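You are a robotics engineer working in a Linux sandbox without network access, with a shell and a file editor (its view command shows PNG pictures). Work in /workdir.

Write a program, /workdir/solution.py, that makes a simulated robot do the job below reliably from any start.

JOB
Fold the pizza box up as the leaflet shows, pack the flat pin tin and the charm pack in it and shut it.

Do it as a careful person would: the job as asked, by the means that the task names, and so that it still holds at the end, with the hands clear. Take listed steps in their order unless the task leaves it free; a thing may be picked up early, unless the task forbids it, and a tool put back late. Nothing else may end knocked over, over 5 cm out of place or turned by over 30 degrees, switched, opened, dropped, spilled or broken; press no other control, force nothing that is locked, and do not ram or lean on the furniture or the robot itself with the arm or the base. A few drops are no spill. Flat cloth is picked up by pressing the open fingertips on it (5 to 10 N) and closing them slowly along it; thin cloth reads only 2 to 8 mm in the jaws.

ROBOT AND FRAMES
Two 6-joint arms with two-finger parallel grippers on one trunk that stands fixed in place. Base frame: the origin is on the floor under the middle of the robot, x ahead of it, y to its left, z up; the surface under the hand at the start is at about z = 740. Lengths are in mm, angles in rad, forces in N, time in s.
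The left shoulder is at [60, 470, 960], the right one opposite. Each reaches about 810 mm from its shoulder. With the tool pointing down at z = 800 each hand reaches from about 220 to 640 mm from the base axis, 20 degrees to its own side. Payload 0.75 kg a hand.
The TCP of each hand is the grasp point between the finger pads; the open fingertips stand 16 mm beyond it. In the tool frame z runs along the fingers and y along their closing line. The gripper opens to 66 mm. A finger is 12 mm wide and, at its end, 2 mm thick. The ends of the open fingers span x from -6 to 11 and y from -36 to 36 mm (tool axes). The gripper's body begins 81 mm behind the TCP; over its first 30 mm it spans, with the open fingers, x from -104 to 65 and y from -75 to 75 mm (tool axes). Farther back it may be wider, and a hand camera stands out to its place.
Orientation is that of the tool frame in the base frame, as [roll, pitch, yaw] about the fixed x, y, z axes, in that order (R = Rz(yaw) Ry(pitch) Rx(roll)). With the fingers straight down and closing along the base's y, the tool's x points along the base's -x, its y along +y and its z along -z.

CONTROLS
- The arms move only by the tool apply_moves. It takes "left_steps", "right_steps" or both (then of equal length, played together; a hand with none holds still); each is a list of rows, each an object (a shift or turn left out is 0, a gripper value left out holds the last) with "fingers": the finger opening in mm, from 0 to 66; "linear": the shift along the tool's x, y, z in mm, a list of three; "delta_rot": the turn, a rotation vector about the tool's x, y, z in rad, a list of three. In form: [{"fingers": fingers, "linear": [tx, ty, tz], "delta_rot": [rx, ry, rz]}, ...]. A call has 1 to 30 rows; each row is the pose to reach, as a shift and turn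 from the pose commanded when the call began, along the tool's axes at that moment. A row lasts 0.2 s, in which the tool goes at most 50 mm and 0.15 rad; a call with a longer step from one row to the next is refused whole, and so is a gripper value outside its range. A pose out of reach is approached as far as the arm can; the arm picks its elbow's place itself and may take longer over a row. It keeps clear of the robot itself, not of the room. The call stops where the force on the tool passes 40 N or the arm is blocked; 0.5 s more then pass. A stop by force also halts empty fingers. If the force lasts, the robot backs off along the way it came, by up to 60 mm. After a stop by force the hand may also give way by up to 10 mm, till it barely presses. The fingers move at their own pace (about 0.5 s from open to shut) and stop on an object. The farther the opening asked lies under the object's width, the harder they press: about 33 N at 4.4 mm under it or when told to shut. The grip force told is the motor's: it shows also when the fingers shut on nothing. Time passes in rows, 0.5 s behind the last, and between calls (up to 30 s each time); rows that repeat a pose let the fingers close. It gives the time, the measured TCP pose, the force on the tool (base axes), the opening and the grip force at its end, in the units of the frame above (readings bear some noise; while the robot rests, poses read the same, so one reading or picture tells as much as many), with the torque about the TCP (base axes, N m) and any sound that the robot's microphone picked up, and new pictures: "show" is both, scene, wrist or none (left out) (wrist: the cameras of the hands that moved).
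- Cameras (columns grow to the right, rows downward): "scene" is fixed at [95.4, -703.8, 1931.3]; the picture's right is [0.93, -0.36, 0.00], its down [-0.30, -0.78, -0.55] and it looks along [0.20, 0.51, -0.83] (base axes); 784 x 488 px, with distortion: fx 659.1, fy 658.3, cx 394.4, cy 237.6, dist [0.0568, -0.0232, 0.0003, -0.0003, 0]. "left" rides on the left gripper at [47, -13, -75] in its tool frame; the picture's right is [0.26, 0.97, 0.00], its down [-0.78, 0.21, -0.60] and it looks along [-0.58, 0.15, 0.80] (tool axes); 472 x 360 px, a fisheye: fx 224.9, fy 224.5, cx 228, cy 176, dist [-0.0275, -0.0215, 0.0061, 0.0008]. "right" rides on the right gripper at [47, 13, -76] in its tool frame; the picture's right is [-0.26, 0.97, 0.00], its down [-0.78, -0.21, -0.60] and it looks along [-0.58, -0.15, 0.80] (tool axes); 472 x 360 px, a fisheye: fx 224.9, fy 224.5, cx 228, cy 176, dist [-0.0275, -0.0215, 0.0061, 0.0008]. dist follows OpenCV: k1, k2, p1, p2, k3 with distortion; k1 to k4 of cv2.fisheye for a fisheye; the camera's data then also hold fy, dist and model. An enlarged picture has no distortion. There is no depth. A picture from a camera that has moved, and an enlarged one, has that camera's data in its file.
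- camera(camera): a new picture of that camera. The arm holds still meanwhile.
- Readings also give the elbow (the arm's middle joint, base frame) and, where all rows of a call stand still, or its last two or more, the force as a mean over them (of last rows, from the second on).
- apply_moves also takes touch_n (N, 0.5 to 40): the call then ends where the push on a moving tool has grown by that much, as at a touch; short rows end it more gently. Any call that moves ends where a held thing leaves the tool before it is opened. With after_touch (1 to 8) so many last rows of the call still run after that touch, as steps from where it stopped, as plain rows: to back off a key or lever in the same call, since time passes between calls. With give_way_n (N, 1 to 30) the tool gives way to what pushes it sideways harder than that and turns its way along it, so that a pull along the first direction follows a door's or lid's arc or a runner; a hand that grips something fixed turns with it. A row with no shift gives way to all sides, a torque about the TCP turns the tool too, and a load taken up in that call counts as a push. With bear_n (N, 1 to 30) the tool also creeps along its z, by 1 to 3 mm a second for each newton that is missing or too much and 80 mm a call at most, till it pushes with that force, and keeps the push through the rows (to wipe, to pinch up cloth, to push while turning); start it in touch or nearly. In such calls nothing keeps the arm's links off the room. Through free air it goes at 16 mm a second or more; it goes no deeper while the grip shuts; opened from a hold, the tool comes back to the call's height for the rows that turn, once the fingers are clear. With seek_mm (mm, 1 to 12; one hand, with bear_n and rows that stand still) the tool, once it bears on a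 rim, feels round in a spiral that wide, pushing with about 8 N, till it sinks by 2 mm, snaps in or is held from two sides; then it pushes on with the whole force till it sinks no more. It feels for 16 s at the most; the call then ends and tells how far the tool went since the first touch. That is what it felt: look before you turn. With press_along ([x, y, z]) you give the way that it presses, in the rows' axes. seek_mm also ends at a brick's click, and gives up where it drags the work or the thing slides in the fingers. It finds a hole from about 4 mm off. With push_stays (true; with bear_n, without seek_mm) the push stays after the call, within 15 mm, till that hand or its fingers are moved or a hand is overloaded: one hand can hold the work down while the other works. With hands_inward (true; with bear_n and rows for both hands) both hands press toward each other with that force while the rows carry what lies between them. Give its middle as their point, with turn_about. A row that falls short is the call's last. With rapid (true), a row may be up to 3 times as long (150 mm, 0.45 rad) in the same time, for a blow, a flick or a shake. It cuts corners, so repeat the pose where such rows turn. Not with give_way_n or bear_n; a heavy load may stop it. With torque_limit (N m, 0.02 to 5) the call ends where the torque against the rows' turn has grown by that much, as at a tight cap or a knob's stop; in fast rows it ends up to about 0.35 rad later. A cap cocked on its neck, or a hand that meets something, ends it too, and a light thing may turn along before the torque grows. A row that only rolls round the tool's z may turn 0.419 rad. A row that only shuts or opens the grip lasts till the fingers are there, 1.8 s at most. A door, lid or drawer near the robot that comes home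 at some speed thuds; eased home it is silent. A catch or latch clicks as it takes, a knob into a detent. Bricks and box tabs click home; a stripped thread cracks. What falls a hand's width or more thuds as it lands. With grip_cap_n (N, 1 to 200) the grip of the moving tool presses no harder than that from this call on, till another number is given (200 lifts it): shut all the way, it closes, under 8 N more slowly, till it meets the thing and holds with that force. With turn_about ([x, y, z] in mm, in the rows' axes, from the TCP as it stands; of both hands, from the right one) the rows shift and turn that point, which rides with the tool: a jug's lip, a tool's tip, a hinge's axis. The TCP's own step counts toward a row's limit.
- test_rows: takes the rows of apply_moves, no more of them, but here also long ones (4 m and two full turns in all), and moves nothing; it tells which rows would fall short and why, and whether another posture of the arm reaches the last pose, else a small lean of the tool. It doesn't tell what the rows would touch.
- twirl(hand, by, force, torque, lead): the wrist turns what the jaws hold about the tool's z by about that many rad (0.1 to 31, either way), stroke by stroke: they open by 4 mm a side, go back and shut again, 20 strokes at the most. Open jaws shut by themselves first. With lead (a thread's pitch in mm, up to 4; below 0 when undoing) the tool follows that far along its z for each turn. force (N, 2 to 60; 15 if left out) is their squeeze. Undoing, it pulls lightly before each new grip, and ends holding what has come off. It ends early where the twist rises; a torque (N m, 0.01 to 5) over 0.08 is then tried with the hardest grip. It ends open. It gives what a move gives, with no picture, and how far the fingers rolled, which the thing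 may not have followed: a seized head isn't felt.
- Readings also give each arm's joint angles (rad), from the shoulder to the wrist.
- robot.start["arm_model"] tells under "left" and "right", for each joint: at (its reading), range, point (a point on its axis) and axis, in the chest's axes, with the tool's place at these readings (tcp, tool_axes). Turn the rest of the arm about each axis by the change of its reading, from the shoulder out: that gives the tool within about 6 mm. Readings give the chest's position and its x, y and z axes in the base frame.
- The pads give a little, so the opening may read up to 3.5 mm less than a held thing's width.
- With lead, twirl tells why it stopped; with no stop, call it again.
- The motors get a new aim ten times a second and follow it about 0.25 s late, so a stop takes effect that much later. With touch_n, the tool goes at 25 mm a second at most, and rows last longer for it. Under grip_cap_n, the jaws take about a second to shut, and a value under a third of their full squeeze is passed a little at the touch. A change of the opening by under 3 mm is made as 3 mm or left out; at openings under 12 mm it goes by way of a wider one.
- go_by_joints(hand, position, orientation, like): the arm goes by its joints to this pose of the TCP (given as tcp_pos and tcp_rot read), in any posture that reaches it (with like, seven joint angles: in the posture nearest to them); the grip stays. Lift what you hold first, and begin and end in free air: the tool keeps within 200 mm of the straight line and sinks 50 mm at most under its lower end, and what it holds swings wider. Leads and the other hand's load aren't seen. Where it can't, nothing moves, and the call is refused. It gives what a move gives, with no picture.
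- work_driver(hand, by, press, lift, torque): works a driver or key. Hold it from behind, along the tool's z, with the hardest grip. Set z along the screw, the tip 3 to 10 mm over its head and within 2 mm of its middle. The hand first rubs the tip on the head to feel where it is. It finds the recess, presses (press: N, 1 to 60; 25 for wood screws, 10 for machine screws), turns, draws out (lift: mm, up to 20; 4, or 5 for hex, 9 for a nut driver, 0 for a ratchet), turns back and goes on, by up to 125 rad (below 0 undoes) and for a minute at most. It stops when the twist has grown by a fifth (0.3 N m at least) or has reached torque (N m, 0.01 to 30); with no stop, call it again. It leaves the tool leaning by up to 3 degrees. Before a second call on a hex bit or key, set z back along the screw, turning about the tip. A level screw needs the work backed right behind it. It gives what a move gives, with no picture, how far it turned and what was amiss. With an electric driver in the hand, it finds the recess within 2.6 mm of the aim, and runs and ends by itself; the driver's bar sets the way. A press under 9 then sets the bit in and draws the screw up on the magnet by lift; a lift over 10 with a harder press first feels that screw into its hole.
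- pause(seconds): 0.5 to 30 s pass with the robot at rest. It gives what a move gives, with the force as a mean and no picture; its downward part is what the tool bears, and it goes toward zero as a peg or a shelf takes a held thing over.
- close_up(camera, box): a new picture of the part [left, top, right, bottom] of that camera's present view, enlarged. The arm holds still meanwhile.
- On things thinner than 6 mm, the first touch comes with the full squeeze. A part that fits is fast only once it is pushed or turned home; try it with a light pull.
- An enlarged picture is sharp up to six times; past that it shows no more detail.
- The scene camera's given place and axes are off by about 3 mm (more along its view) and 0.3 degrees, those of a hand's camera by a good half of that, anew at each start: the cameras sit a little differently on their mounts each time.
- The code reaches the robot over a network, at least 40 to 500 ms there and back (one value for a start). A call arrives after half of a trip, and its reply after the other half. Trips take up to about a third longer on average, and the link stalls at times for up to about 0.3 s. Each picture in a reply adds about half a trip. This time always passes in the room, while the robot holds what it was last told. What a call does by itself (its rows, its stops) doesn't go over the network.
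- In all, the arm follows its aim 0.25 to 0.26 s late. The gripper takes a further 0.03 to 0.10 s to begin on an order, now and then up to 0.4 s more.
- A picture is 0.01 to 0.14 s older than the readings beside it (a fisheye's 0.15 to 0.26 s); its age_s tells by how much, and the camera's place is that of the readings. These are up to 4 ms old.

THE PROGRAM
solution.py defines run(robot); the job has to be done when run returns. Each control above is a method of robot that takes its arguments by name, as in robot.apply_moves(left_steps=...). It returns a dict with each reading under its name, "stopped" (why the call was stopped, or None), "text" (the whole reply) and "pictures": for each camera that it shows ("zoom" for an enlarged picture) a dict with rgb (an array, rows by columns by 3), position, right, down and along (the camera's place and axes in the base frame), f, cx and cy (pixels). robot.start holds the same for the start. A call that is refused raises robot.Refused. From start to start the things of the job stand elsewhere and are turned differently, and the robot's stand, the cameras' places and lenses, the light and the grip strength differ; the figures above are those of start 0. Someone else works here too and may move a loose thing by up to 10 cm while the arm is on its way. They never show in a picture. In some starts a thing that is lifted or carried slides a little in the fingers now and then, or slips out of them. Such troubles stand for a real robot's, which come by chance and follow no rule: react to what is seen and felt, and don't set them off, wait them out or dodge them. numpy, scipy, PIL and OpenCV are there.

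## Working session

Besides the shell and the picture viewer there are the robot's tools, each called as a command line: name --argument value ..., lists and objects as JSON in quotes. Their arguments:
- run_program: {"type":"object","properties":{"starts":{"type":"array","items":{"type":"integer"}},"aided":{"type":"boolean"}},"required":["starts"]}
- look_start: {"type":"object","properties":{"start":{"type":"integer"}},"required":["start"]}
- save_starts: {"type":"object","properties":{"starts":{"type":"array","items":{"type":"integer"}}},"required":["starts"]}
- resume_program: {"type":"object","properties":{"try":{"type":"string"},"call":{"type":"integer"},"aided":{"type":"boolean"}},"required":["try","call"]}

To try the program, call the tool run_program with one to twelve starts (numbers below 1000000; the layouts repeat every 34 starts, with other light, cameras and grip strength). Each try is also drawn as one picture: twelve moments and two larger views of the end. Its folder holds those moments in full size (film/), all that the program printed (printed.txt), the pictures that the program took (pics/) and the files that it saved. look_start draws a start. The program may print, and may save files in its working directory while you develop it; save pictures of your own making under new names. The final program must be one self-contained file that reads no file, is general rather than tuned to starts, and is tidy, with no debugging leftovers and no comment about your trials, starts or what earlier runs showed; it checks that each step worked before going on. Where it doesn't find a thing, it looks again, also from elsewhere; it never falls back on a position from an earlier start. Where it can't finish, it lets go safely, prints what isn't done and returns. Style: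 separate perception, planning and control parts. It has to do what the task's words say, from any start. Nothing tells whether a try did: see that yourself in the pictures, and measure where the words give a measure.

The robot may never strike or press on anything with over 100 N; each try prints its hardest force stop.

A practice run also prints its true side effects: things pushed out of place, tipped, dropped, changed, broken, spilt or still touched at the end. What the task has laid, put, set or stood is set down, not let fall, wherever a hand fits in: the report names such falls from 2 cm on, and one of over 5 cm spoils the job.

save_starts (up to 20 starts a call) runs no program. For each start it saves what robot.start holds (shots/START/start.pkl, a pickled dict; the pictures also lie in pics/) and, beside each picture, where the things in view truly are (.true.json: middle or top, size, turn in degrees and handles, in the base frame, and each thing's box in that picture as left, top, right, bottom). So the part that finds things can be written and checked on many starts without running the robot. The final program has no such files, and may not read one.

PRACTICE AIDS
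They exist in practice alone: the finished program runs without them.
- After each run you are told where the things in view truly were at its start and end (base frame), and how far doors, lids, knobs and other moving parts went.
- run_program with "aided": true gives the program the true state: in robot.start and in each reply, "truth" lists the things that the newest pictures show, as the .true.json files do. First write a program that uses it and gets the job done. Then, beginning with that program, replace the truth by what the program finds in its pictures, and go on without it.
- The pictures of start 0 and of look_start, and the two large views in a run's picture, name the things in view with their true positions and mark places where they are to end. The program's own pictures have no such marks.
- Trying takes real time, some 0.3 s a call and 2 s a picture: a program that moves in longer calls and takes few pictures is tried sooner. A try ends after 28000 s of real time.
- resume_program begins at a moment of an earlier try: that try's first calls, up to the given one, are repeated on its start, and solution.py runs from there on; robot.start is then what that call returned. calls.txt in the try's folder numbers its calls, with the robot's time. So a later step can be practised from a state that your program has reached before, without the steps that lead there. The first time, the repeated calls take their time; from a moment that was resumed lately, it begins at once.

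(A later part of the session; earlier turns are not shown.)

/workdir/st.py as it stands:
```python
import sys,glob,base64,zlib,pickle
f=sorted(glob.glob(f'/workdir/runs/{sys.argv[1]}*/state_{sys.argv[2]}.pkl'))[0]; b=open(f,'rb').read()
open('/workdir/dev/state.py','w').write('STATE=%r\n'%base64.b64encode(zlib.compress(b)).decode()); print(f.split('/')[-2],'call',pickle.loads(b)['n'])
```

View /workdir/m0.png

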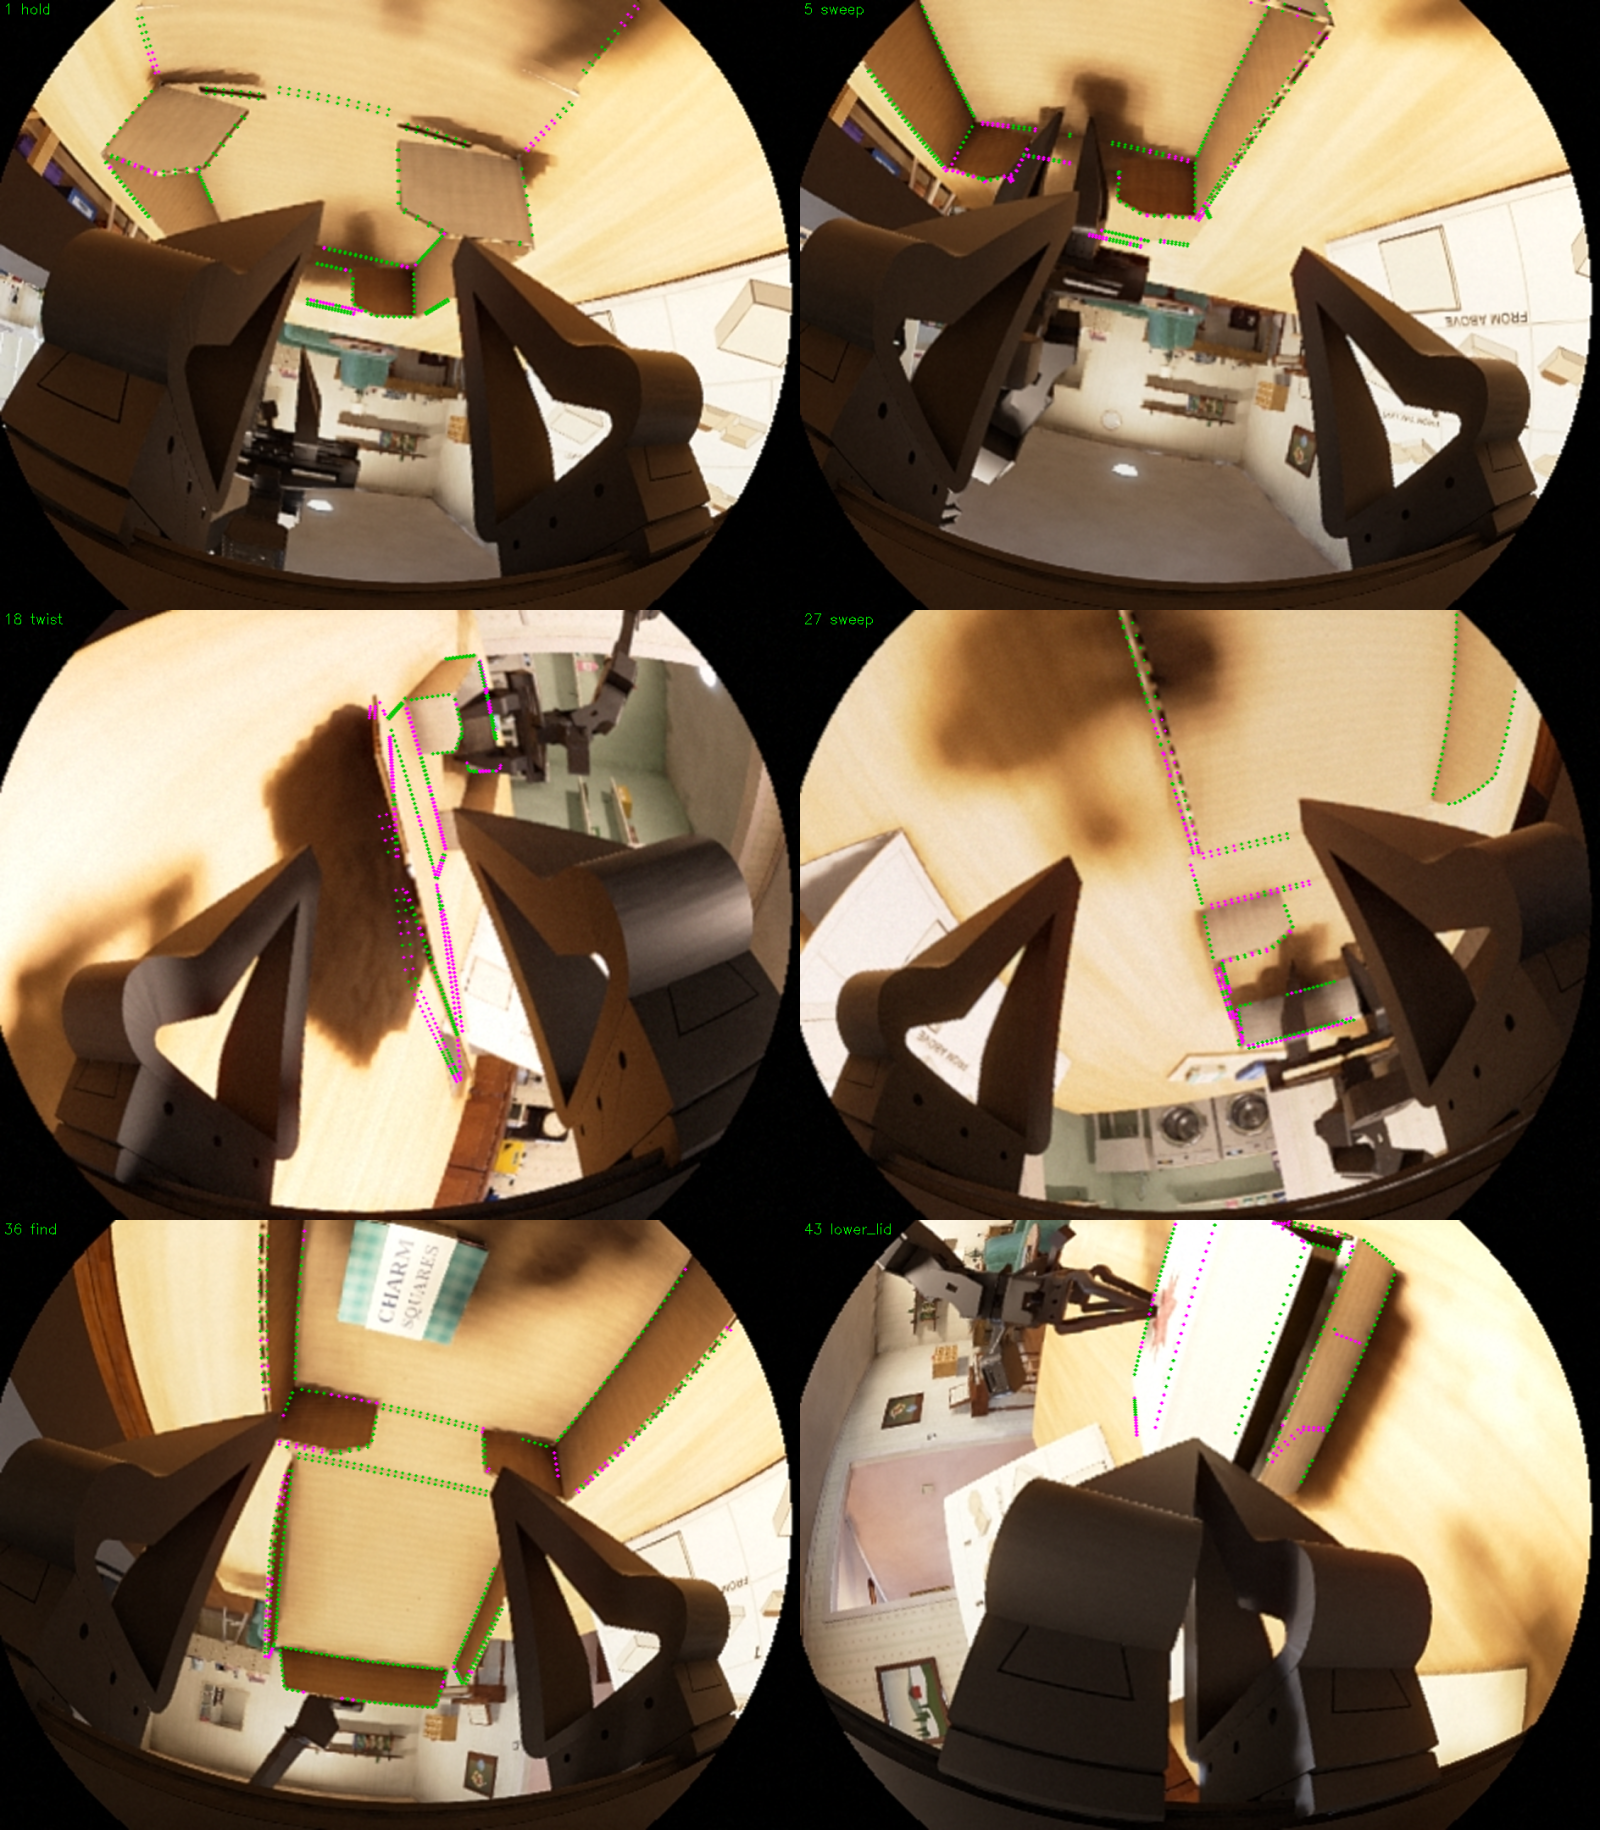

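```bash
cd /workdir && ls . src dev && wc -l src/*.py dev/*.py && cat mk.sh mx.sh lg.sh && cat src/a_geom.py
```

```text
.:
__pycache__
cam.py
dev
lg.sh
m0.png
mk.sh
model0.py
mont.py
mx.sh
old
pics
runs
shots
solution.py
src
st.py
start0

dev:
aid.py
dbg.py
dry.py
e1.py
e10.py
e11.py
e12.py
e13.py
e14.py
e15.py
e16.py
e17.py
e18.py
e19.py
e2.py
e20.py
e21.py
e22.py
e23.py
e24.py
e25.py
e26.py
e27.py
e28.py
e3.py
e4.py
e5.py
e6.py
e7.py
e8.py
e9.py
ev.py
f1.py
f2.py
f3.py
f4.py
f5.py
f6.py
f7.py
f8.py
fit0.pkl
fit1.py
fit2.py
fit22.pkl
fit5.pkl
kin.py
lay.py
lib0.py
lib1.py
plot.py
pv.py
see0.py
state.py
t1.py
t10.py
t11.py
t2.py
t3.py
t4.py
t5.py
t6.py
t7.py
t8.py
t9.py
x1.py
x2.py
x20.py
x21.py
x22.py
x3.py
x4.py

src:
a_geom.py
b_see.py
c_ctl.py
d_plan.py
   163 src/a_geom.py
   370 src/b_see.py
   199 src/c_ctl.py
   542 src/d_plan.py
    46 dev/aid.py
    58 dev/dbg.py
    26 dev/dry.py
    17 dev/e1.py
    19 dev/e10.py
    17 dev/e11.py
     8 dev/e12.py
     4 dev/e13.py
     8 dev/e14.py
     6 dev/e15.py
     5 dev/e16.py
    15 dev/e17.py
    22 dev/e18.py
     6 dev/e19.py
    20 dev/e2.py
     4 dev/e20.py
    24 dev/e21.py
     9 dev/e22.py
     5 dev/e23.py
     9 dev/e24.py
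    22 dev/e25.py
    33 dev/e26.py
    25 dev/e27.py
    19 dev/e28.py
    21 dev/e3.py
    19 dev/e4.py
    21 dev/e5.py
    28 dev/e6.py
    22 dev/e7.py
    26 dev/e8.py
    21 dev/e9.py
    32 dev/ev.py
    60 dev/f1.py
    20 dev/f2.py
    51 dev/f3.py
    43 dev/f4.py
    36 dev/f5.py
    45 dev/f6.py
    37 dev/f7.py
    30 dev/f8.py
    34 dev/fit1.py
    19 dev/fit2.py
    25 dev/kin.py
    16 dev/lay.py
    62 dev/lib0.py
    93 dev/lib1.py
    17 dev/plot.py
    15 dev/pv.py
    98 dev/see0.py
     1 dev/state.py
    15 dev/t1.py
    16 dev/t10.py
    11 dev/t11.py
    18 dev/t2.py
    28 dev/t3.py
    20 dev/t4.py
    35 dev/t5.py
    16 dev/t6.py
    49 dev/t7.py
    15 dev/t8.py
     7 dev/t9.py
    21 dev/x1.py
    25 dev/x2.py
    34 dev/x20.py
    26 dev/x21.py
    14 dev/x22.py
    22 dev/x3.py
    10 dev/x4.py
  2975 total
#!/bin/sh
# mk.sh FIRST LAST [RUN STATE]
cd /workdir; S=""; if [ -n "$3" ]; then python3 st.py $3 $4; S=dev/state.py; fi
cat src/a_geom.py src/b_see.py src/c_ctl.py src/d_plan.py dev/dbg.py $S dev/aid.py > solution.py; echo "FIRST,LAST='$1','$2'" >> solution.py; python3 -m py_compile solution.py
#!/bin/sh
# mx.sh RUN STATE FILE
cd /workdir; python3 st.py $1 $2; cat src/a_geom.py src/b_see.py src/c_ctl.py src/d_plan.py dev/dbg.py dev/state.py dev/aid.py $3 > solution.py; python3 -m py_compile solution.py
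#!/bin/sh
# lg.sh RUN [all]
d=$(ls -d /workdir/runs/$1* | head -1)
if [ -n "$2" ]; then cut -c1-170 $d/log.txt; else grep -v -E '^#[0-9]+ [lr] (go|hold|park)' $d/log.txt | grep -v -E 'T \[[^]]*\] [-0-9.]+ $' | cut -c1-170; fi
"""Folds a pizza box from its flat blank, packs two things in it and shuts it.

The file has four parts: models (the arms and the box), perception, control and planning.
Lengths are in mm and forces in N; angles are in rad unless their name or use says degrees.
"""
import re
from types import SimpleNamespace

import cv2
import numpy as np
from scipy.ndimage import gaussian_filter1d
from scipy.spatial.transform import Rotation

X, Y, Z = np.eye(3)
TABLE = 740.0
FINGER_END = 15.6
rad, deg, norm = np.radians, np.degrees, np.linalg.norm


# ======================================================================== models

def vec(*values):
    return np.array(values, float)


def unit(v):
    return np.asarray(v, float) / norm(v)


def turn(v):
    """The rotation matrix of a rotation vector."""
    return Rotation.from_rotvec(v).as_matrix()


def rotvec(R):
    return Rotation.from_matrix(R).as_rotvec()


def rot_y(a):
    c, s = np.cos(a), np.sin(a)
    return np.array([[c, 0, s], [0, 1, 0], [-s, 0, c]])


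def rot_z(a):
    c, s = np.cos(a), np.sin(a)
    return np.array([[c, -s, 0], [s, c, 0], [0, 0, 1]])


def frame(z, y):
    """The tool orientation with the fingers along z and closing as nearly along y as may be."""
    z = unit(z)
    y = unit(y - z * np.dot(y, z))
    return np.c_[np.cross(y, z), y, z]


def wrap(a):
    return (a + np.pi) % (2 * np.pi) - np.pi


class Chain:
    """The kinematics of one arm: waist, shoulder, elbow, forearm roll, wrist pitch, wrist roll."""
    LOW = vec(-3.05, -1.81, .035, -3.05, -1.83, -2.9)
    HIGH = vec(3.05, 1.22, 3.1, 3.05, 2.199, 2.9)
    UPPER, FORE, HAND = vec(59.55, 0, 300), 300., 199.8

    def __init__(self, name):
        left = name == 'left'
        self.shoulder = vec(60, 470 if left else -470, 960)
        self.mirror = vec(-1, 1, 1, -1, 1, -1) if left else np.ones(6)

    def forward(self, q):
        """The TCP, the tool's axes, and each joint's axis and a point on it."""
        R1 = rot_z(q[0])
        R2 = R1 @ rot_y(q[1])
        R3 = R2 @ rot_y(q[2])
        R4 = R3 @ rot_z(q[3])
        R5 = R4 @ rot_y(q[4])
        elbow = self.shoulder + R2 @ self.UPPER
        wrist = elbow + R3[:, 2] * self.FORE
        axes = np.array([Z, R1[:, 1], R2[:, 1], R3[:, 2], R4[:, 1], R5[:, 2]])
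        points = np.array([self.shoulder, self.shoulder, elbow, wrist, wrist, wrist])
        return wrist + R5[:, 2] * self.HAND, R5 @ rot_z(q[5]), axes, points

    def inverse(self, p, R, near=None):
        w = p - R[:, 2] * self.HAND - self.shoulder
        upper, offset = norm(self.UPPER), np.arctan2(self.UPPER[0], self.UPPER[2])
        bend = np.arccos(np.clip((w @ w - upper ** 2 - self.FORE ** 2) / (2 * upper * self.FORE), -1, 1))
        lean = np.arctan2(np.hypot(w[0], w[1]), w[2]) - np.arctan2(self.FORE * np.sin(bend),
                                                                   upper + self.FORE * np.cos(bend))
        arm = vec(np.arctan2(w[1], w[0]), lean - offset, bend + offset)
        M = (rot_z(arm[0]) @ rot_y(lean + bend)).T @ R
        a, b, c = np.arctan2(M[1, 2], M[0, 2]), np.arccos(np.clip(M[2, 2], -1, 1)), np.arctan2(M[2, 1], -M[2, 0])
        both = np.r_[arm, a, b, c], np.r_[arm, wrap(a + np.pi), -b, wrap(c + np.pi)]
        return both[0] if near is None else min(both, key=lambda q: np.abs(q - near).sum())

    def levers(self, q, point, direction):
        """The lever (m) about each joint of a force on a point that is given in the tool frame."""
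        p, R, axes, points = self.forward(q)
        return np.einsum('ij,ij->i', np.cross(p + R @ point - points, direction), axes) / 1000

    def weight_levers(self, q):
        return self.levers(q, vec(10, 0, -110), -Z)


def mirrored(half):
    return half + [(-x, y) for x, y in half[::-1]]


class Box:
    """The blank as a tree of stiff panels. Its frame lies under the middle of the base, y toward the front wall."""
    THICK = 3.
    # name: parent, a point of the crease, the direction away from it, the outline (clockwise; * for each side)
    PANELS = {
        'base': (None, None, None, mirrored([(91.5, 96.5), (91.5, -96.5)])),
        'side*': ('base', (91.5, 0), (1, 0), [(91.5, 93.5), (141, 93.5), (141, -93.5), (91.5, -93.5)]),
        'front ear*': ('side*', (0, 93.5), (0, 1), [(95, 153.7), (129.3, 153.7), (139, 133.6), (139, 93.5), (95, 93.5)]),
        'back ear*': ('side*', (0, -93.5), (0, -1),
                      [(95, -93.5), (139, -93.5), (139, -130.7), (128, -149.8), (95, -149.8)]),
        'front wall': ('base', (0, 96.5), (0, 1), mirrored([(93.4, 145.5), (93.4, 96.5)])),
        'wall top': ('front wall', (0, 145.5), (0, 1), mirrored([(88.9, 152.5), (88.9, 145.5)])),
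        'inner wall': ('wall top', (0, 152.5), (0, 1), mirrored([(86.3, 200.1), (88.6, 152.5)])),
        'back wall': ('base', (0, -96.5), (0, -1), mirrored([(92, -96.5), (92, -146)])),
        'lid': ('back wall', (0, -146), (0, -1), mirrored([(87.3, -146), (87.3, -328.7)])),
        'wing*': ('lid', (87.3, 0), (1, 0), [(87.3, -152.7), (95.3, -152.7), (108.5, -164.2), (119, -180.7),
                                             (128, -198.8), (128, -307), (87.3, -322.5)]),
        'flap': ('lid', (0, -328.7), (0, -1), mirrored([(81.6, -328.7), (70.4, -369.2)])),
    }

    def __init__(self):
        self.parent, self.pivot, self.out, self.outline = {}, {}, {}, {}
        for key, (parent, pivot, out, outline) in self.PANELS.items():
            for s in (-1, 1) if '*' in key else (1,):
                mark = '+' if s > 0 else '-'
                name = key.replace('*', mark)
                self.outline[name] = (np.array(outline) * (s, 1))[::s]
                if parent:
                    self.parent[name] = parent.replace('*', mark)
                    self.pivot[name] = vec(s * pivot[0], pivot[1], self.THICK / 2)
                    self.out[name] = vec(s * out[0], out[1], 0)
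        self.names = list(self.outline)

    def poses(self, folds):
        """For each panel (R, t), which take its points from the flat blank to where these folds (degrees) put them."""
        poses = {'base': (np.eye(3), np.zeros(3))}
        for name, parent in self.parent.items():
            R, t = poses[parent]
            fold = turn(np.cross(self.out[name], Z) * rad(folds.get(name, 0.)))
            poses[name] = R @ fold, t + R @ (self.pivot[name] - fold @ self.pivot[name])
        return poses

    def place(self, panel, point, folds):
        """Where a point of the flat blank comes to lie, and how its panel is turned."""
        R, t = self.poses(folds)[panel]
        return R @ point + t, R

    def carries(self, name, panel):
        """Whether the crease of the first panel moves the second."""
        while panel != 'base' and panel != name:
            panel = self.parent[panel]
        return panel == name


BOX = Box()
```

```bash
cd /workdir && cat src/b_see.py
```

```text
# ======================================================================== perception

class View:
    """A picture with its lens, its log brightness and a mask that leaves out the dark arms."""

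    def __init__(self, picture):
        self.data = picture
        self.rgb = np.asarray(picture['rgb'])
        self.position = np.array(picture['position'], float)
        self.axes = np.c_[picture['right'], picture['down'], picture['along']].astype(float)
        rgb = self.rgb.astype(np.float32)
        self.light = np.log(rgb + 10) @ np.float32([.25, .35, .4])
        dark = (cv2.GaussianBlur(rgb[..., 0], (0, 0), 1) < 50).astype(np.uint8)
        dark = cv2.morphologyEx(dark, cv2.MORPH_OPEN, np.ones((5, 5), np.uint8))
        self.clear = (1 - cv2.dilate(dark, np.ones((9, 9), np.uint8))).astype(np.float32)

    def pixels(self, d):
        """Where points that are given in the camera's axes show in the picture."""
        c, (x, y, z) = self.data, np.moveaxis(d, -1, 0)
        k = c.get('dist')
        if c.get('model') == 'fisheye':
            r = np.maximum(np.hypot(x, y), 1e-9)
            a = np.arctan2(r, z)
            s = a * np.polyval([k[3], k[2], k[1], k[0], 1], np.minimum(a * a, 2.5)) / r
            u, v = x * s, y * s
        else:
            u, v = x / np.maximum(z, 1), y / np.maximum(z, 1)
            if c.get('model') == 'radial':
                r2 = np.minimum(u * u + v * v, 1)
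                s = np.polyval([k[4], k[1], k[0], 1], r2)
                u, v = (u * s + 2 * k[2] * u * v + k[3] * (r2 + 2 * u * u),
                        v * s + 2 * k[3] * u * v + k[2] * (r2 + 2 * v * v))
        return np.stack([c['cx'] + c['f'] * u, c['cy'] + c.get('fy', c['f']) * v], -1)

    def project(self, points, pose=None):
        position, axes = pose or (self.position, self.axes)
        return self.pixels((points - position) @ axes)

    def hide(self, corners, pose):
        """Leaves out a convex body."""
        edges = np.linspace(corners[:, None], corners[None], 6).reshape(-1, 3)
        outline = cv2.convexHull(np.int32(self.project(edges, pose)))
        cv2.fillConvexPoly(self.clear, outline, 0)
        cv2.polylines(self.clear, [outline], True, 0, 9)


def sample(image, uv):
    uv = np.asarray(uv, np.float32)
    return cv2.remap(image, uv[..., 0], uv[..., 1], cv2.INTER_LINEAR, borderValue=0)


def peaks(score, offsets):
    """The place and height of the highest point in each row of scores; no height where it lies at an end."""
    k = score[:, 1:-1].argmax(1) + 1
    before, top, after = (score[np.arange(len(score)), k + i] for i in (-1, 0, 1))
    shift = np.clip((after - before) / (2 * np.maximum(2 * top - before - after, 1e-9)), -1, 1)
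    return offsets[k] + shift * (offsets[1] - offsets[0]), top * (top >= before) * (top >= after)


class Marks:
    """Points along the box's rims, lines and corners. Each has two borders, a and b, and a direction.

    The borders of a rim are those of the cut edge; a line is a slot or an open crease; a corner is a folded crease,
    with its inside and outside. Some marks are there only while a crease is open (-1) or folded (1).
    """
    RIM, LINE, CORNER = range(3)
    RIMS = [
        ('side*', [(141, 92), (141, -92)]),
        ('front ear*', [(97, 153.7), (129.3, 153.7), (139, 133.6), (139, 96)]),
        ('back ear*', [(139, -96), (139, -130.7), (128, -149.8), (104, -149.8)]),
        ('inner wall', [(0, 200.1), (31, 200.1)]), ('inner wall', [(35, 202.7), (65, 202.7)]),
        ('inner wall', [(69, 200.1), (86.3, 200.1), (88.3, 157)]),
        ('wing*', [(100, -156.8), (108.5, -164.2), (119, -180.7), (128, -198.8), (128, -307), (89, -321.9)]),
        ('flap', [(81, -331), (70.4, -369.2), (0, -369.2)]),
        ('front wall', [(93.4, 143), (93.4, 100)], 'side*', 1), ('back wall', [(92, -100), (92, -143)], 'side*', 1),
    ]
    LINES = [
        ('base', [(91.5, 88), (91.5, -90)], 'side*', -1, 4), ('base', [(0, -96.5), (88, -96.5)], 'back wall', -1, 4),
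        ('base', [(0, 97), (28, 97)], 'front wall', -1, 4), ('base', [(34, 90.3), (67.5, 90.3)], 'inner wall', -1, 4.3),
        ('back wall', [(0, -146), (85, -146)], 'lid', -1, 4), ('lid', [(87.3, -156), (87.3, -320)], 'wing*', -1, 4),
        ('lid', [(0, -328.7), (78, -328.7)], 'flap', -1, 4),
        ('side*', [(98, 94), (137, 94)], 'side*', -1, 4), ('side*', [(98, -94), (137, -94)], 'side*', -1, 4),
        ('front wall', [(94.2, 100), (94.2, 143)], 'side*', -1, 1.6), ('back wall', [(93.5, -100), (93.5, -143)], 'side*', -1, 3),
    ]
    CORNERS = [
        ('side*', [(91.5, 88), (91.5, -88)]), ('front ear*', [(97, 93.5), (137, 93.5)]), ('back ear*', [(137, -93.5), (97, -93.5)]),
        ('front wall', [(0, 96.5), (90, 96.5)]), ('wall top', [(0, 145.5), (86, 145.5)]), ('inner wall', [(0, 152.5), (86, 152.5)]),
        ('back wall', [(90, -96.5), (0, -96.5)]), ('lid', [(85, -146), (0, -146)]), ('wing*', [(87.3, -156), (87.3, -320)]),
        ('flap', [(78, -328.7), (0, -328.7)]),
    ]

    def __init__(self):
        rows = []
        for kind, entries in enumerate((self.RIMS, self.LINES, [(name, line, name, 1) for name, line in self.CORNERS])):
            rows += [row for entry in entries for s in (1, -1) for row in self.lay_out(s, kind, *entry)]
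        self.flat, self.kind, self.panel, self.crease, self.state = (np.array(c) for c in zip(*rows))
        self.carried = np.array([[BOX.carries(name, panel) for name in BOX.parent] for panel in BOX.names])[self.panel]

    @staticmethod
    def lay_out(s, kind, panel, line, crease='base', state=0, width=0., step=5.):
        panel, crease = (BOX.names.index(name.replace('*', '+' if s > 0 else '-')) for name in (panel, crease))
        for p, q in zip(line, line[1:]):
            p, q = vec(*p, BOX.THICK), vec(*q, BOX.THICK)
            along, count = unit(q - p), max(1, round(norm(q - p) / step))
            across = np.cross(Z, along)
            for m in np.linspace(p, q, 2 * count + 1)[1::2]:
                a, b = (m - across * width / 2, m + across * width / 2) if width else (m, m - Z * BOX.THICK)
                yield np.array([a, b, along, across, Z]) * (s, 1, 1), kind, panel, crease, state

    @staticmethod
    def in_sight(points, eye, poses):
        """Which points no panel hides from the eye."""
        free, points = np.ones(len(points), bool), points + (eye - points) / norm(eye - points, axis=1)[:, None]
        for name, (R, t) in poses.items():
            e, p, corners = (eye - t) @ R, (points - t) @ R, BOX.outline[name]
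            inward = (np.roll(corners, -1, 0) - corners)[:, ::-1] * (1, -1)
            for z in (.6, BOX.THICK - .6):
                share = (z - e[2]) / (p[:, 2] - e[2] + 1e-9)
                hit = e[:2] + share[:, None] * (p - e)[:, :2]
                inside = (hit @ inward.T > (corners * inward).sum(1) + .5 * norm(inward, axis=1)).all(1)
                free &= ~(inside & (share > 0) & (share < 1))
        return free

    def seen_from(self, eye, folds):
        """The marks that are in sight at these folds, in the box's frame, and how they move with each fold."""
        poses = BOX.poses(folds)
        R, t = (np.array([poses[n][i] for n in BOX.names]) for i in (0, 1))
        a, b, along, across, up = np.einsum('nij,nkj->kni', R[self.panel], self.flat)
        a, b, fold = a + t[self.panel], b + t[self.panel], rad([folds.get(n, 0.) for n in BOX.names])[self.crease]
        middle, half, corner = (a + b) / 2, fold[:, None] / 2, (self.kind == self.CORNER)[:, None]
        inward = (up * np.cos(half) + across * np.sin(half)) * BOX.THICK / 2
        a, b = np.where(corner, middle + inward / np.cos(half), a), np.where(corner, middle - inward, b)
        there = self.state * (fold - rad(30)) >= 0
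        free = self.in_sight(np.r_[a, b], eye, poses).reshape(2, -1) & there
        lying = (up[:, 2] > .99) & (a[:, 2] < 8) & ~corner[:, 0]
        a, b, keep = np.where(free[0][:, None], a, b), np.where((free[1] | lying)[:, None], b, a), free.any(0)
        pivots, axes = (np.einsum('nij,nj->ni', R[1:], v) for v in (list(BOX.pivot.values()), np.cross(list(BOX.out.values()), Z)))
        motion = np.cross(axes, a[keep, None] - pivots - t[1:]) * self.carried[keep, :, None] * rad(1)
        return SimpleNamespace(motion=motion, **{k: v[keep] for k, v in dict(
            a=a, b=b, along=along, across=across, lying=lying, kind=self.kind, panel=self.panel).items()})


MARKS = Marks()


class Fit:
    """Finds the place of a camera in the box's frame, and the box's folds, from the box's marks in its picture.

    A change is a shift of the camera, a turn about it and a change of each fold.
    """

    def __init__(self, view, pose, folds, covariance):
        self.view, self.start, self.prior = view, (pose, folds), np.linalg.inv(covariance)
        self.change, self.information = np.zeros(len(covariance)), np.zeros_like(covariance)
        self.hits, self.panels = np.zeros(0, bool), np.zeros(0, int)

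    def measure(self, span):
        """For each mark: how well it fits at each offset across its line, its offset for each change, and its panel."""
        view, ((eye, axes), folds) = self.view, self.start
        pose = eye + self.change[:3], turn(self.change[3:6]) @ axes
        m = MARKS.seen_from(pose[0], {name: folds[name] + d for name, d in zip(BOX.parent, self.change[6:])})
        uv = view.project(m.a, pose)
        tangent = view.project(m.a + m.along, pose) - uv
        scale = norm(tangent, axis=1) + 1e-9
        normal = tangent[:, ::-1] * (1, -1) / scale[:, None]

        def offset(points):
            return ((view.project(points, pose) - uv) * normal).sum(1)
        normal *= np.where(offset(m.a + m.across) < 0, -1, 1)[:, None]
        offsets = np.arange(-span - 8, span + 8.1, .5)
        light, clear = 0, (((m.a - pose[0]) @ pose[1][:, 2] > 20) & (scale > .25))[:, None]
        for k in range(-2, 3):
            grid = (uv + tangent * k)[:, None] + normal[:, None] * offsets[:, None]
            light, clear = light + sample(view.light, grid) / 5, clear * sample(view.clear, grid)
        slope = 2 * gaussian_filter1d(light, 1.6, axis=1, order=1)
        slope = np.float32(np.tanh((slope - gaussian_filter1d(slope, 8, axis=1)) / np.where(m.lying, .04, .08)[:, None]) * clear)
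        rows, columns = np.mgrid[:len(uv), 16:len(offsets) - 16]

        def slope_at(shift):
            return sample(slope, np.dstack([columns + 2 * shift[:, None], rows]))
        width = offset(m.b)
        dark = np.where((m.kind == MARKS.RIM) & (width <= 0), 0, np.clip(width, 2, 8))
        first, second = (slope_at((np.maximum(width, 0) + k * dark) / 2) for k in (-1, 1))
        score = np.where((m.lying | (m.kind == MARKS.LINE))[:, None], np.where(dark[:, None] > 0, .7 * (second - first), first),
                         (np.abs(slope_at(0 * width)) + np.abs(slope_at(width))) / 2) * np.minimum(scale, 1)[:, None]
        gradient = np.stack([offset(m.a + e * .1) * 10 for e in (X, Y, Z)], 1)
        jacobian = np.c_[-gradient, np.cross(gradient, m.a - pose[0]), np.einsum('nki,ni->nk', m.motion, gradient)]
        seen = clear[:, len(offsets) // 2] > .5 if span < 5 else np.abs(score).max(1) > 0
        self.debug = uv[seen], normal[seen], width[seen]
        return offsets[16:-16], score[seen], jacobian[seen], m.panel[seen]

    def search(self, span, rng):
        """Draws changes, keeps the best and draws again round them."""
        offsets, score, J, _ = self.measure(span)
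        if len(J) < 20:
            return
        score, rows = np.maximum(score, 0) ** 1.5, np.arange(len(J))
        basis = np.linalg.cholesky(np.linalg.inv(self.prior / 2.5 + J.T @ J / len(J) * 12 / span ** 2))
        basis = basis @ np.linalg.svd(J @ basis, full_matrices=False)[2][:8].T
        mean, spread, J = np.zeros(8), np.eye(8), J @ basis
        for i in range(10):
            draws = mean + rng.standard_normal((600 if i else 5000, 8)) @ np.linalg.cholesky(spread).T
            draws[0] = mean
            soft = gaussian_filter1d(score, np.clip(np.sqrt(((J @ spread) * J).sum(1).mean()) / 2, .5, 4), axis=1)
            soft[:, [0, -1]] = 0
            where = np.clip(np.rint((draws @ J.T + span) * 2), 0, len(offsets) - 1).astype(int)
            changes = self.change + draws @ basis.T
            best = draws[np.argsort(.4 * ((changes @ self.prior) * changes).sum(1) - soft[rows, where].sum(1))[:25]]
            mean = best.mean(0) if i else best[0]
            spread = .8 * (best - mean).T @ (best - mean) / len(best) + .2 * spread
        self.change = self.change + basis @ mean

    def refine(self):
        offsets, score, J, self.panels = self.measure(3)
        miss, height = peaks(score, offsets)
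        weight = .25 * height * (height > .08) / (1 + (miss / .8) ** 2)
        self.information, self.hits = J.T @ (J * weight[:, None]), (height > .08) & (np.abs(miss) < 1)
        self.change = self.change + np.linalg.solve(self.information + self.prior, J.T @ (weight * miss) - self.prior @ self.change)

    def run(self, spans):
        rng = np.random.default_rng(0)
        for span in spans:
            self.search(span, rng)
        for _ in range(6):
            self.refine()
        return self


class World:
    """A Kalman filter for the box's place and for how each hand truly stands against its readings.

    An arm's numbers: six joint offsets, three for bending under weight, a shift and a tilt of its foot, and a shift
    and a turn of its camera on the mount. The box's numbers: x, y and its turn about z.
    """
    ARM_SPREAD = np.r_[rad([1, .6, .6, 2.7, 2.3, 3.8, .5, 1.5, 3]), 7, 5, 5, rad([.3, .3]), 1.6, 1.6, 1.7, rad([.17] * 3)]
    PICTURE_SPREAD = np.r_[.4, .4, .4, rad([.1, .1, .1])]
    MOUNTS = {'right': (vec(48, 12.5, -75.8), np.array([[-.256, .9667, 0], [-.7757, -.2054, -.5967], [-.5768, -.1528, .8025]]).T),
              'left': (vec(48, -12.5, -75.8), np.array([[.256, .9667, 0], [-.7757, .2054, -.5967], [-.5768, .1528, .8025]]).T)}
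    # Cuts through a finger: its ends along the tool's x, its thickness and the cut's place along z.
    FINGER = [(2, 9, 2.5, 16), (-11, 20, 23, -34), (-12, 21, 32, -39), (-14, 22, 34, -50), (-18, 24, 32, -72)]
    PARTS = {'left': slice(0, 20), 'right': slice(20, 40), 'box': slice(40, 43), 'folds': slice(43, None)}

    def __init__(self):
        self.chains = {name: Chain(name) for name in self.MOUNTS}
        self.P = np.diag(np.r_[self.ARM_SPREAD, self.ARM_SPREAD, 100, 100, 1, [.01] * len(BOX.parent)] ** 2)
        self.x = np.zeros(len(self.P))
        for name, chain in self.chains.items():
            self.x[self.PARTS[name].start + 6] = rad(.4)
            for y in (0, chain.shoulder[1] / 2):
                q = chain.inverse(vec(400, y, 800), frame(-Z, Y))
                H = self.slopes(lambda x: self.tool(name, q, x))[:3]
                self.update(H, np.eye(3) / 7 ** 2, chain.forward(q)[0] - self.tool(name, q)[0])

    def update(self, H, information, miss):
        gain = self.P @ H.T @ np.linalg.solve(information @ H @ self.P @ H.T + np.eye(len(H)), information)
        self.x = self.x + gain @ miss
        self.P = self.P - gain @ H @ self.P
        self.P = (self.P + self.P.T) / 2

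    def slopes(self, pose_of):
        """How a pose shifts and turns with each number of the filter."""
        p, R = pose_of(self.x)
        moved = [pose_of(self.x + e) for e in np.eye(len(self.x)) * 1e-5]
        return np.array([np.r_[a - p, rotvec(A @ R.T)] for a, A in moved]).T / 1e-5

    def joint_errors(self, name, q, e):
        levers = self.chains[name].weight_levers(q)
        return e[:6] + vec(0, e[6], e[7], 0, e[8], 0) * levers

    def tool(self, name, q, x=None):
        """The true pose of a tool at these joint readings."""
        e, chain = (self.x if x is None else x)[self.PARTS[name]], self.chains[name]
        p, R = chain.forward(q + self.joint_errors(name, q, e))[:2]
        tilt = turn(np.r_[e[12:14], 0])
        return chain.shoulder + e[9:12] + tilt @ (p - chain.shoulder), tilt @ R

    def readings(self, name, p, R, near=None):
        """The joint readings at which a tool truly has this pose."""
        e, chain = self.x[self.PARTS[name]], self.chains[name]
        tilt = turn(np.r_[e[12:14], 0])
        q = chain.inverse(chain.shoulder + (p - chain.shoulder - e[9:12]) @ tilt, tilt.T @ R, near)
        return q - self.joint_errors(name, q, e)

    def box(self, x=None):
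        e = (self.x if x is None else x)[self.PARTS['box']]
        return vec(e[0], e[1], TABLE), rot_z(e[2])

    def camera(self, name, q, x=None):
        """The true pose of a hand's camera."""
        e, (p, R) = (self.x if x is None else x)[self.PARTS[name]], self.tool(name, q, x)
        place, axes = self.MOUNTS[name]
        return p + R @ (place + e[14:17]), R @ turn(e[17:20]) @ axes

    def into_box(self, p, R, x=None):
        o, B = self.box(x)
        return (p - o) @ B, B.T @ R

    def camera_in_box(self, name, q, x=None):
        return self.into_box(*self.camera(name, q, x), x)

    def set_box(self, place, spread):
        part = self.PARTS['box']
        self.x[part], self.P[part], self.P[:, part] = place, 0, 0
        self.loosen_box(*spread)

    def loosen_box(self, shift, degrees):
        part = self.PARTS['box']
        self.P[part, part] += np.diag([shift, shift, rad(degrees)]) ** 2

    def folds(self):
        return dict(zip(BOX.parent, self.x[self.PARTS['folds']]))

    def set_folds(self, folds, spread):
        for name, fold in folds.items():
            i = self.PARTS['folds'].start + list(BOX.parent).index(name)
            self.x[i], self.P[i], self.P[:, i] = fold, 0, 0
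            self.P[i, i] = spread ** 2

    def feel(self, name, q, point, height):
        """Learns from a point of the tool that rests at a known height."""
        def place(x=None):
            p, R = self.tool(name, q, x)
            return p + R @ point, R
        miss = height - place()[0][2:]
        if abs(miss[0]) < 4:
            self.update(self.slopes(place)[2:3], np.eye(1) / .25 ** 2, miss)

    def see_fingers(self, name, view, opening):
        """Finds the camera's shift on its mount from the outlines of the open fingers."""
        far = 1 if name == 'left' else -1
        lines = [(s, a, b) for s in (1, -1) for a, b in (((2.5, 0, 15.6), (7.5, 0, 15.6)), ((10.5, 4.25, 11), (14.9, 12.7, -10)))]
        lines.append((far, (-.9, 0, 10), (-9.5, 0, -30)))
        points = np.array([np.linspace(a, b, 8) * (1, s, 1) + Y * s * opening / 2 for s, a, b in lines])
        along = np.repeat([unit(p[-1] - p[0]) for p in points], 8, 0)
        points, (place, axes), shift = points.reshape(-1, 3), self.MOUNTS[name], np.zeros(3)
        grey = view.rgb.astype(np.float32).mean(2)
        for span, tolerance in ((9, 4), (7, 1.5), (4, .5), (2.5, .5)):
            uv = view.project(points, (place + shift, axes))
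            normal = (view.project(points + along * .1, (place + shift, axes)) - uv)[:, ::-1] * (1, -1)
            normal /= norm(normal, axis=1)[:, None]
            offsets = np.arange(-span, span + .1, .25)
            profile = sample(grey, uv[:, None] + normal[:, None] * offsets[:, None])
            miss, height = peaks(np.abs(gaussian_filter1d(profile, 3, axis=1, order=1)), offsets)
            J = np.stack([((view.project(points, (place + shift + e * .1, axes)) - uv) * normal).sum(1) * 10
                          for e in (X, Y, Z)], 1)
            weight = (height > 2) / (1 + (miss / tolerance) ** 2)
            shift += np.linalg.solve(J.T @ (J * weight[:, None]) + np.eye(3) * .1, J.T @ (weight * miss) - shift * .1)
        if weight.mean() > .6:
            H = np.eye(len(self.x))[self.PARTS[name]][14:17]
            self.update(H, np.eye(3) / .5 ** 2, shift - H @ self.x)
        return weight.mean() > .6

    def hide_fingers(self, name, view, opening):
        for s in (1, -1):
            for part in (self.FINGER[:2], self.FINGER[1:]):
                corners = [(x, s * (y + opening / 2), z) for *ends, thick, z in part for x in ends for y in (0, thick)]
                view.hide(np.array(corners), self.MOUNTS[name])

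    def see_box(self, name, q, view, spans=(12, 4), least=.55):
        """Fits the box to a hand's picture and, if it fits, learns from it. Gives the fit."""
        H = np.r_[self.slopes(lambda x: self.camera_in_box(name, q, x)), np.eye(len(self.x))[self.PARTS['folds']]]
        noise = np.diag(np.r_[self.PICTURE_SPREAD, [.2] * len(BOX.parent)] ** 2)
        fit = Fit(view, self.camera_in_box(name, q), self.folds(), H @ self.P @ H.T + noise).run(spans)
        fit.good = len(fit.hits) > 60 and fit.hits.mean() > least
        if fit.good:
            own = fit.information + np.eye(len(H)) * 1e-6
            self.update(H, np.linalg.inv(np.linalg.inv(own) + noise), np.linalg.solve(own, (own + fit.prior) @ fit.change))
        return fit
```

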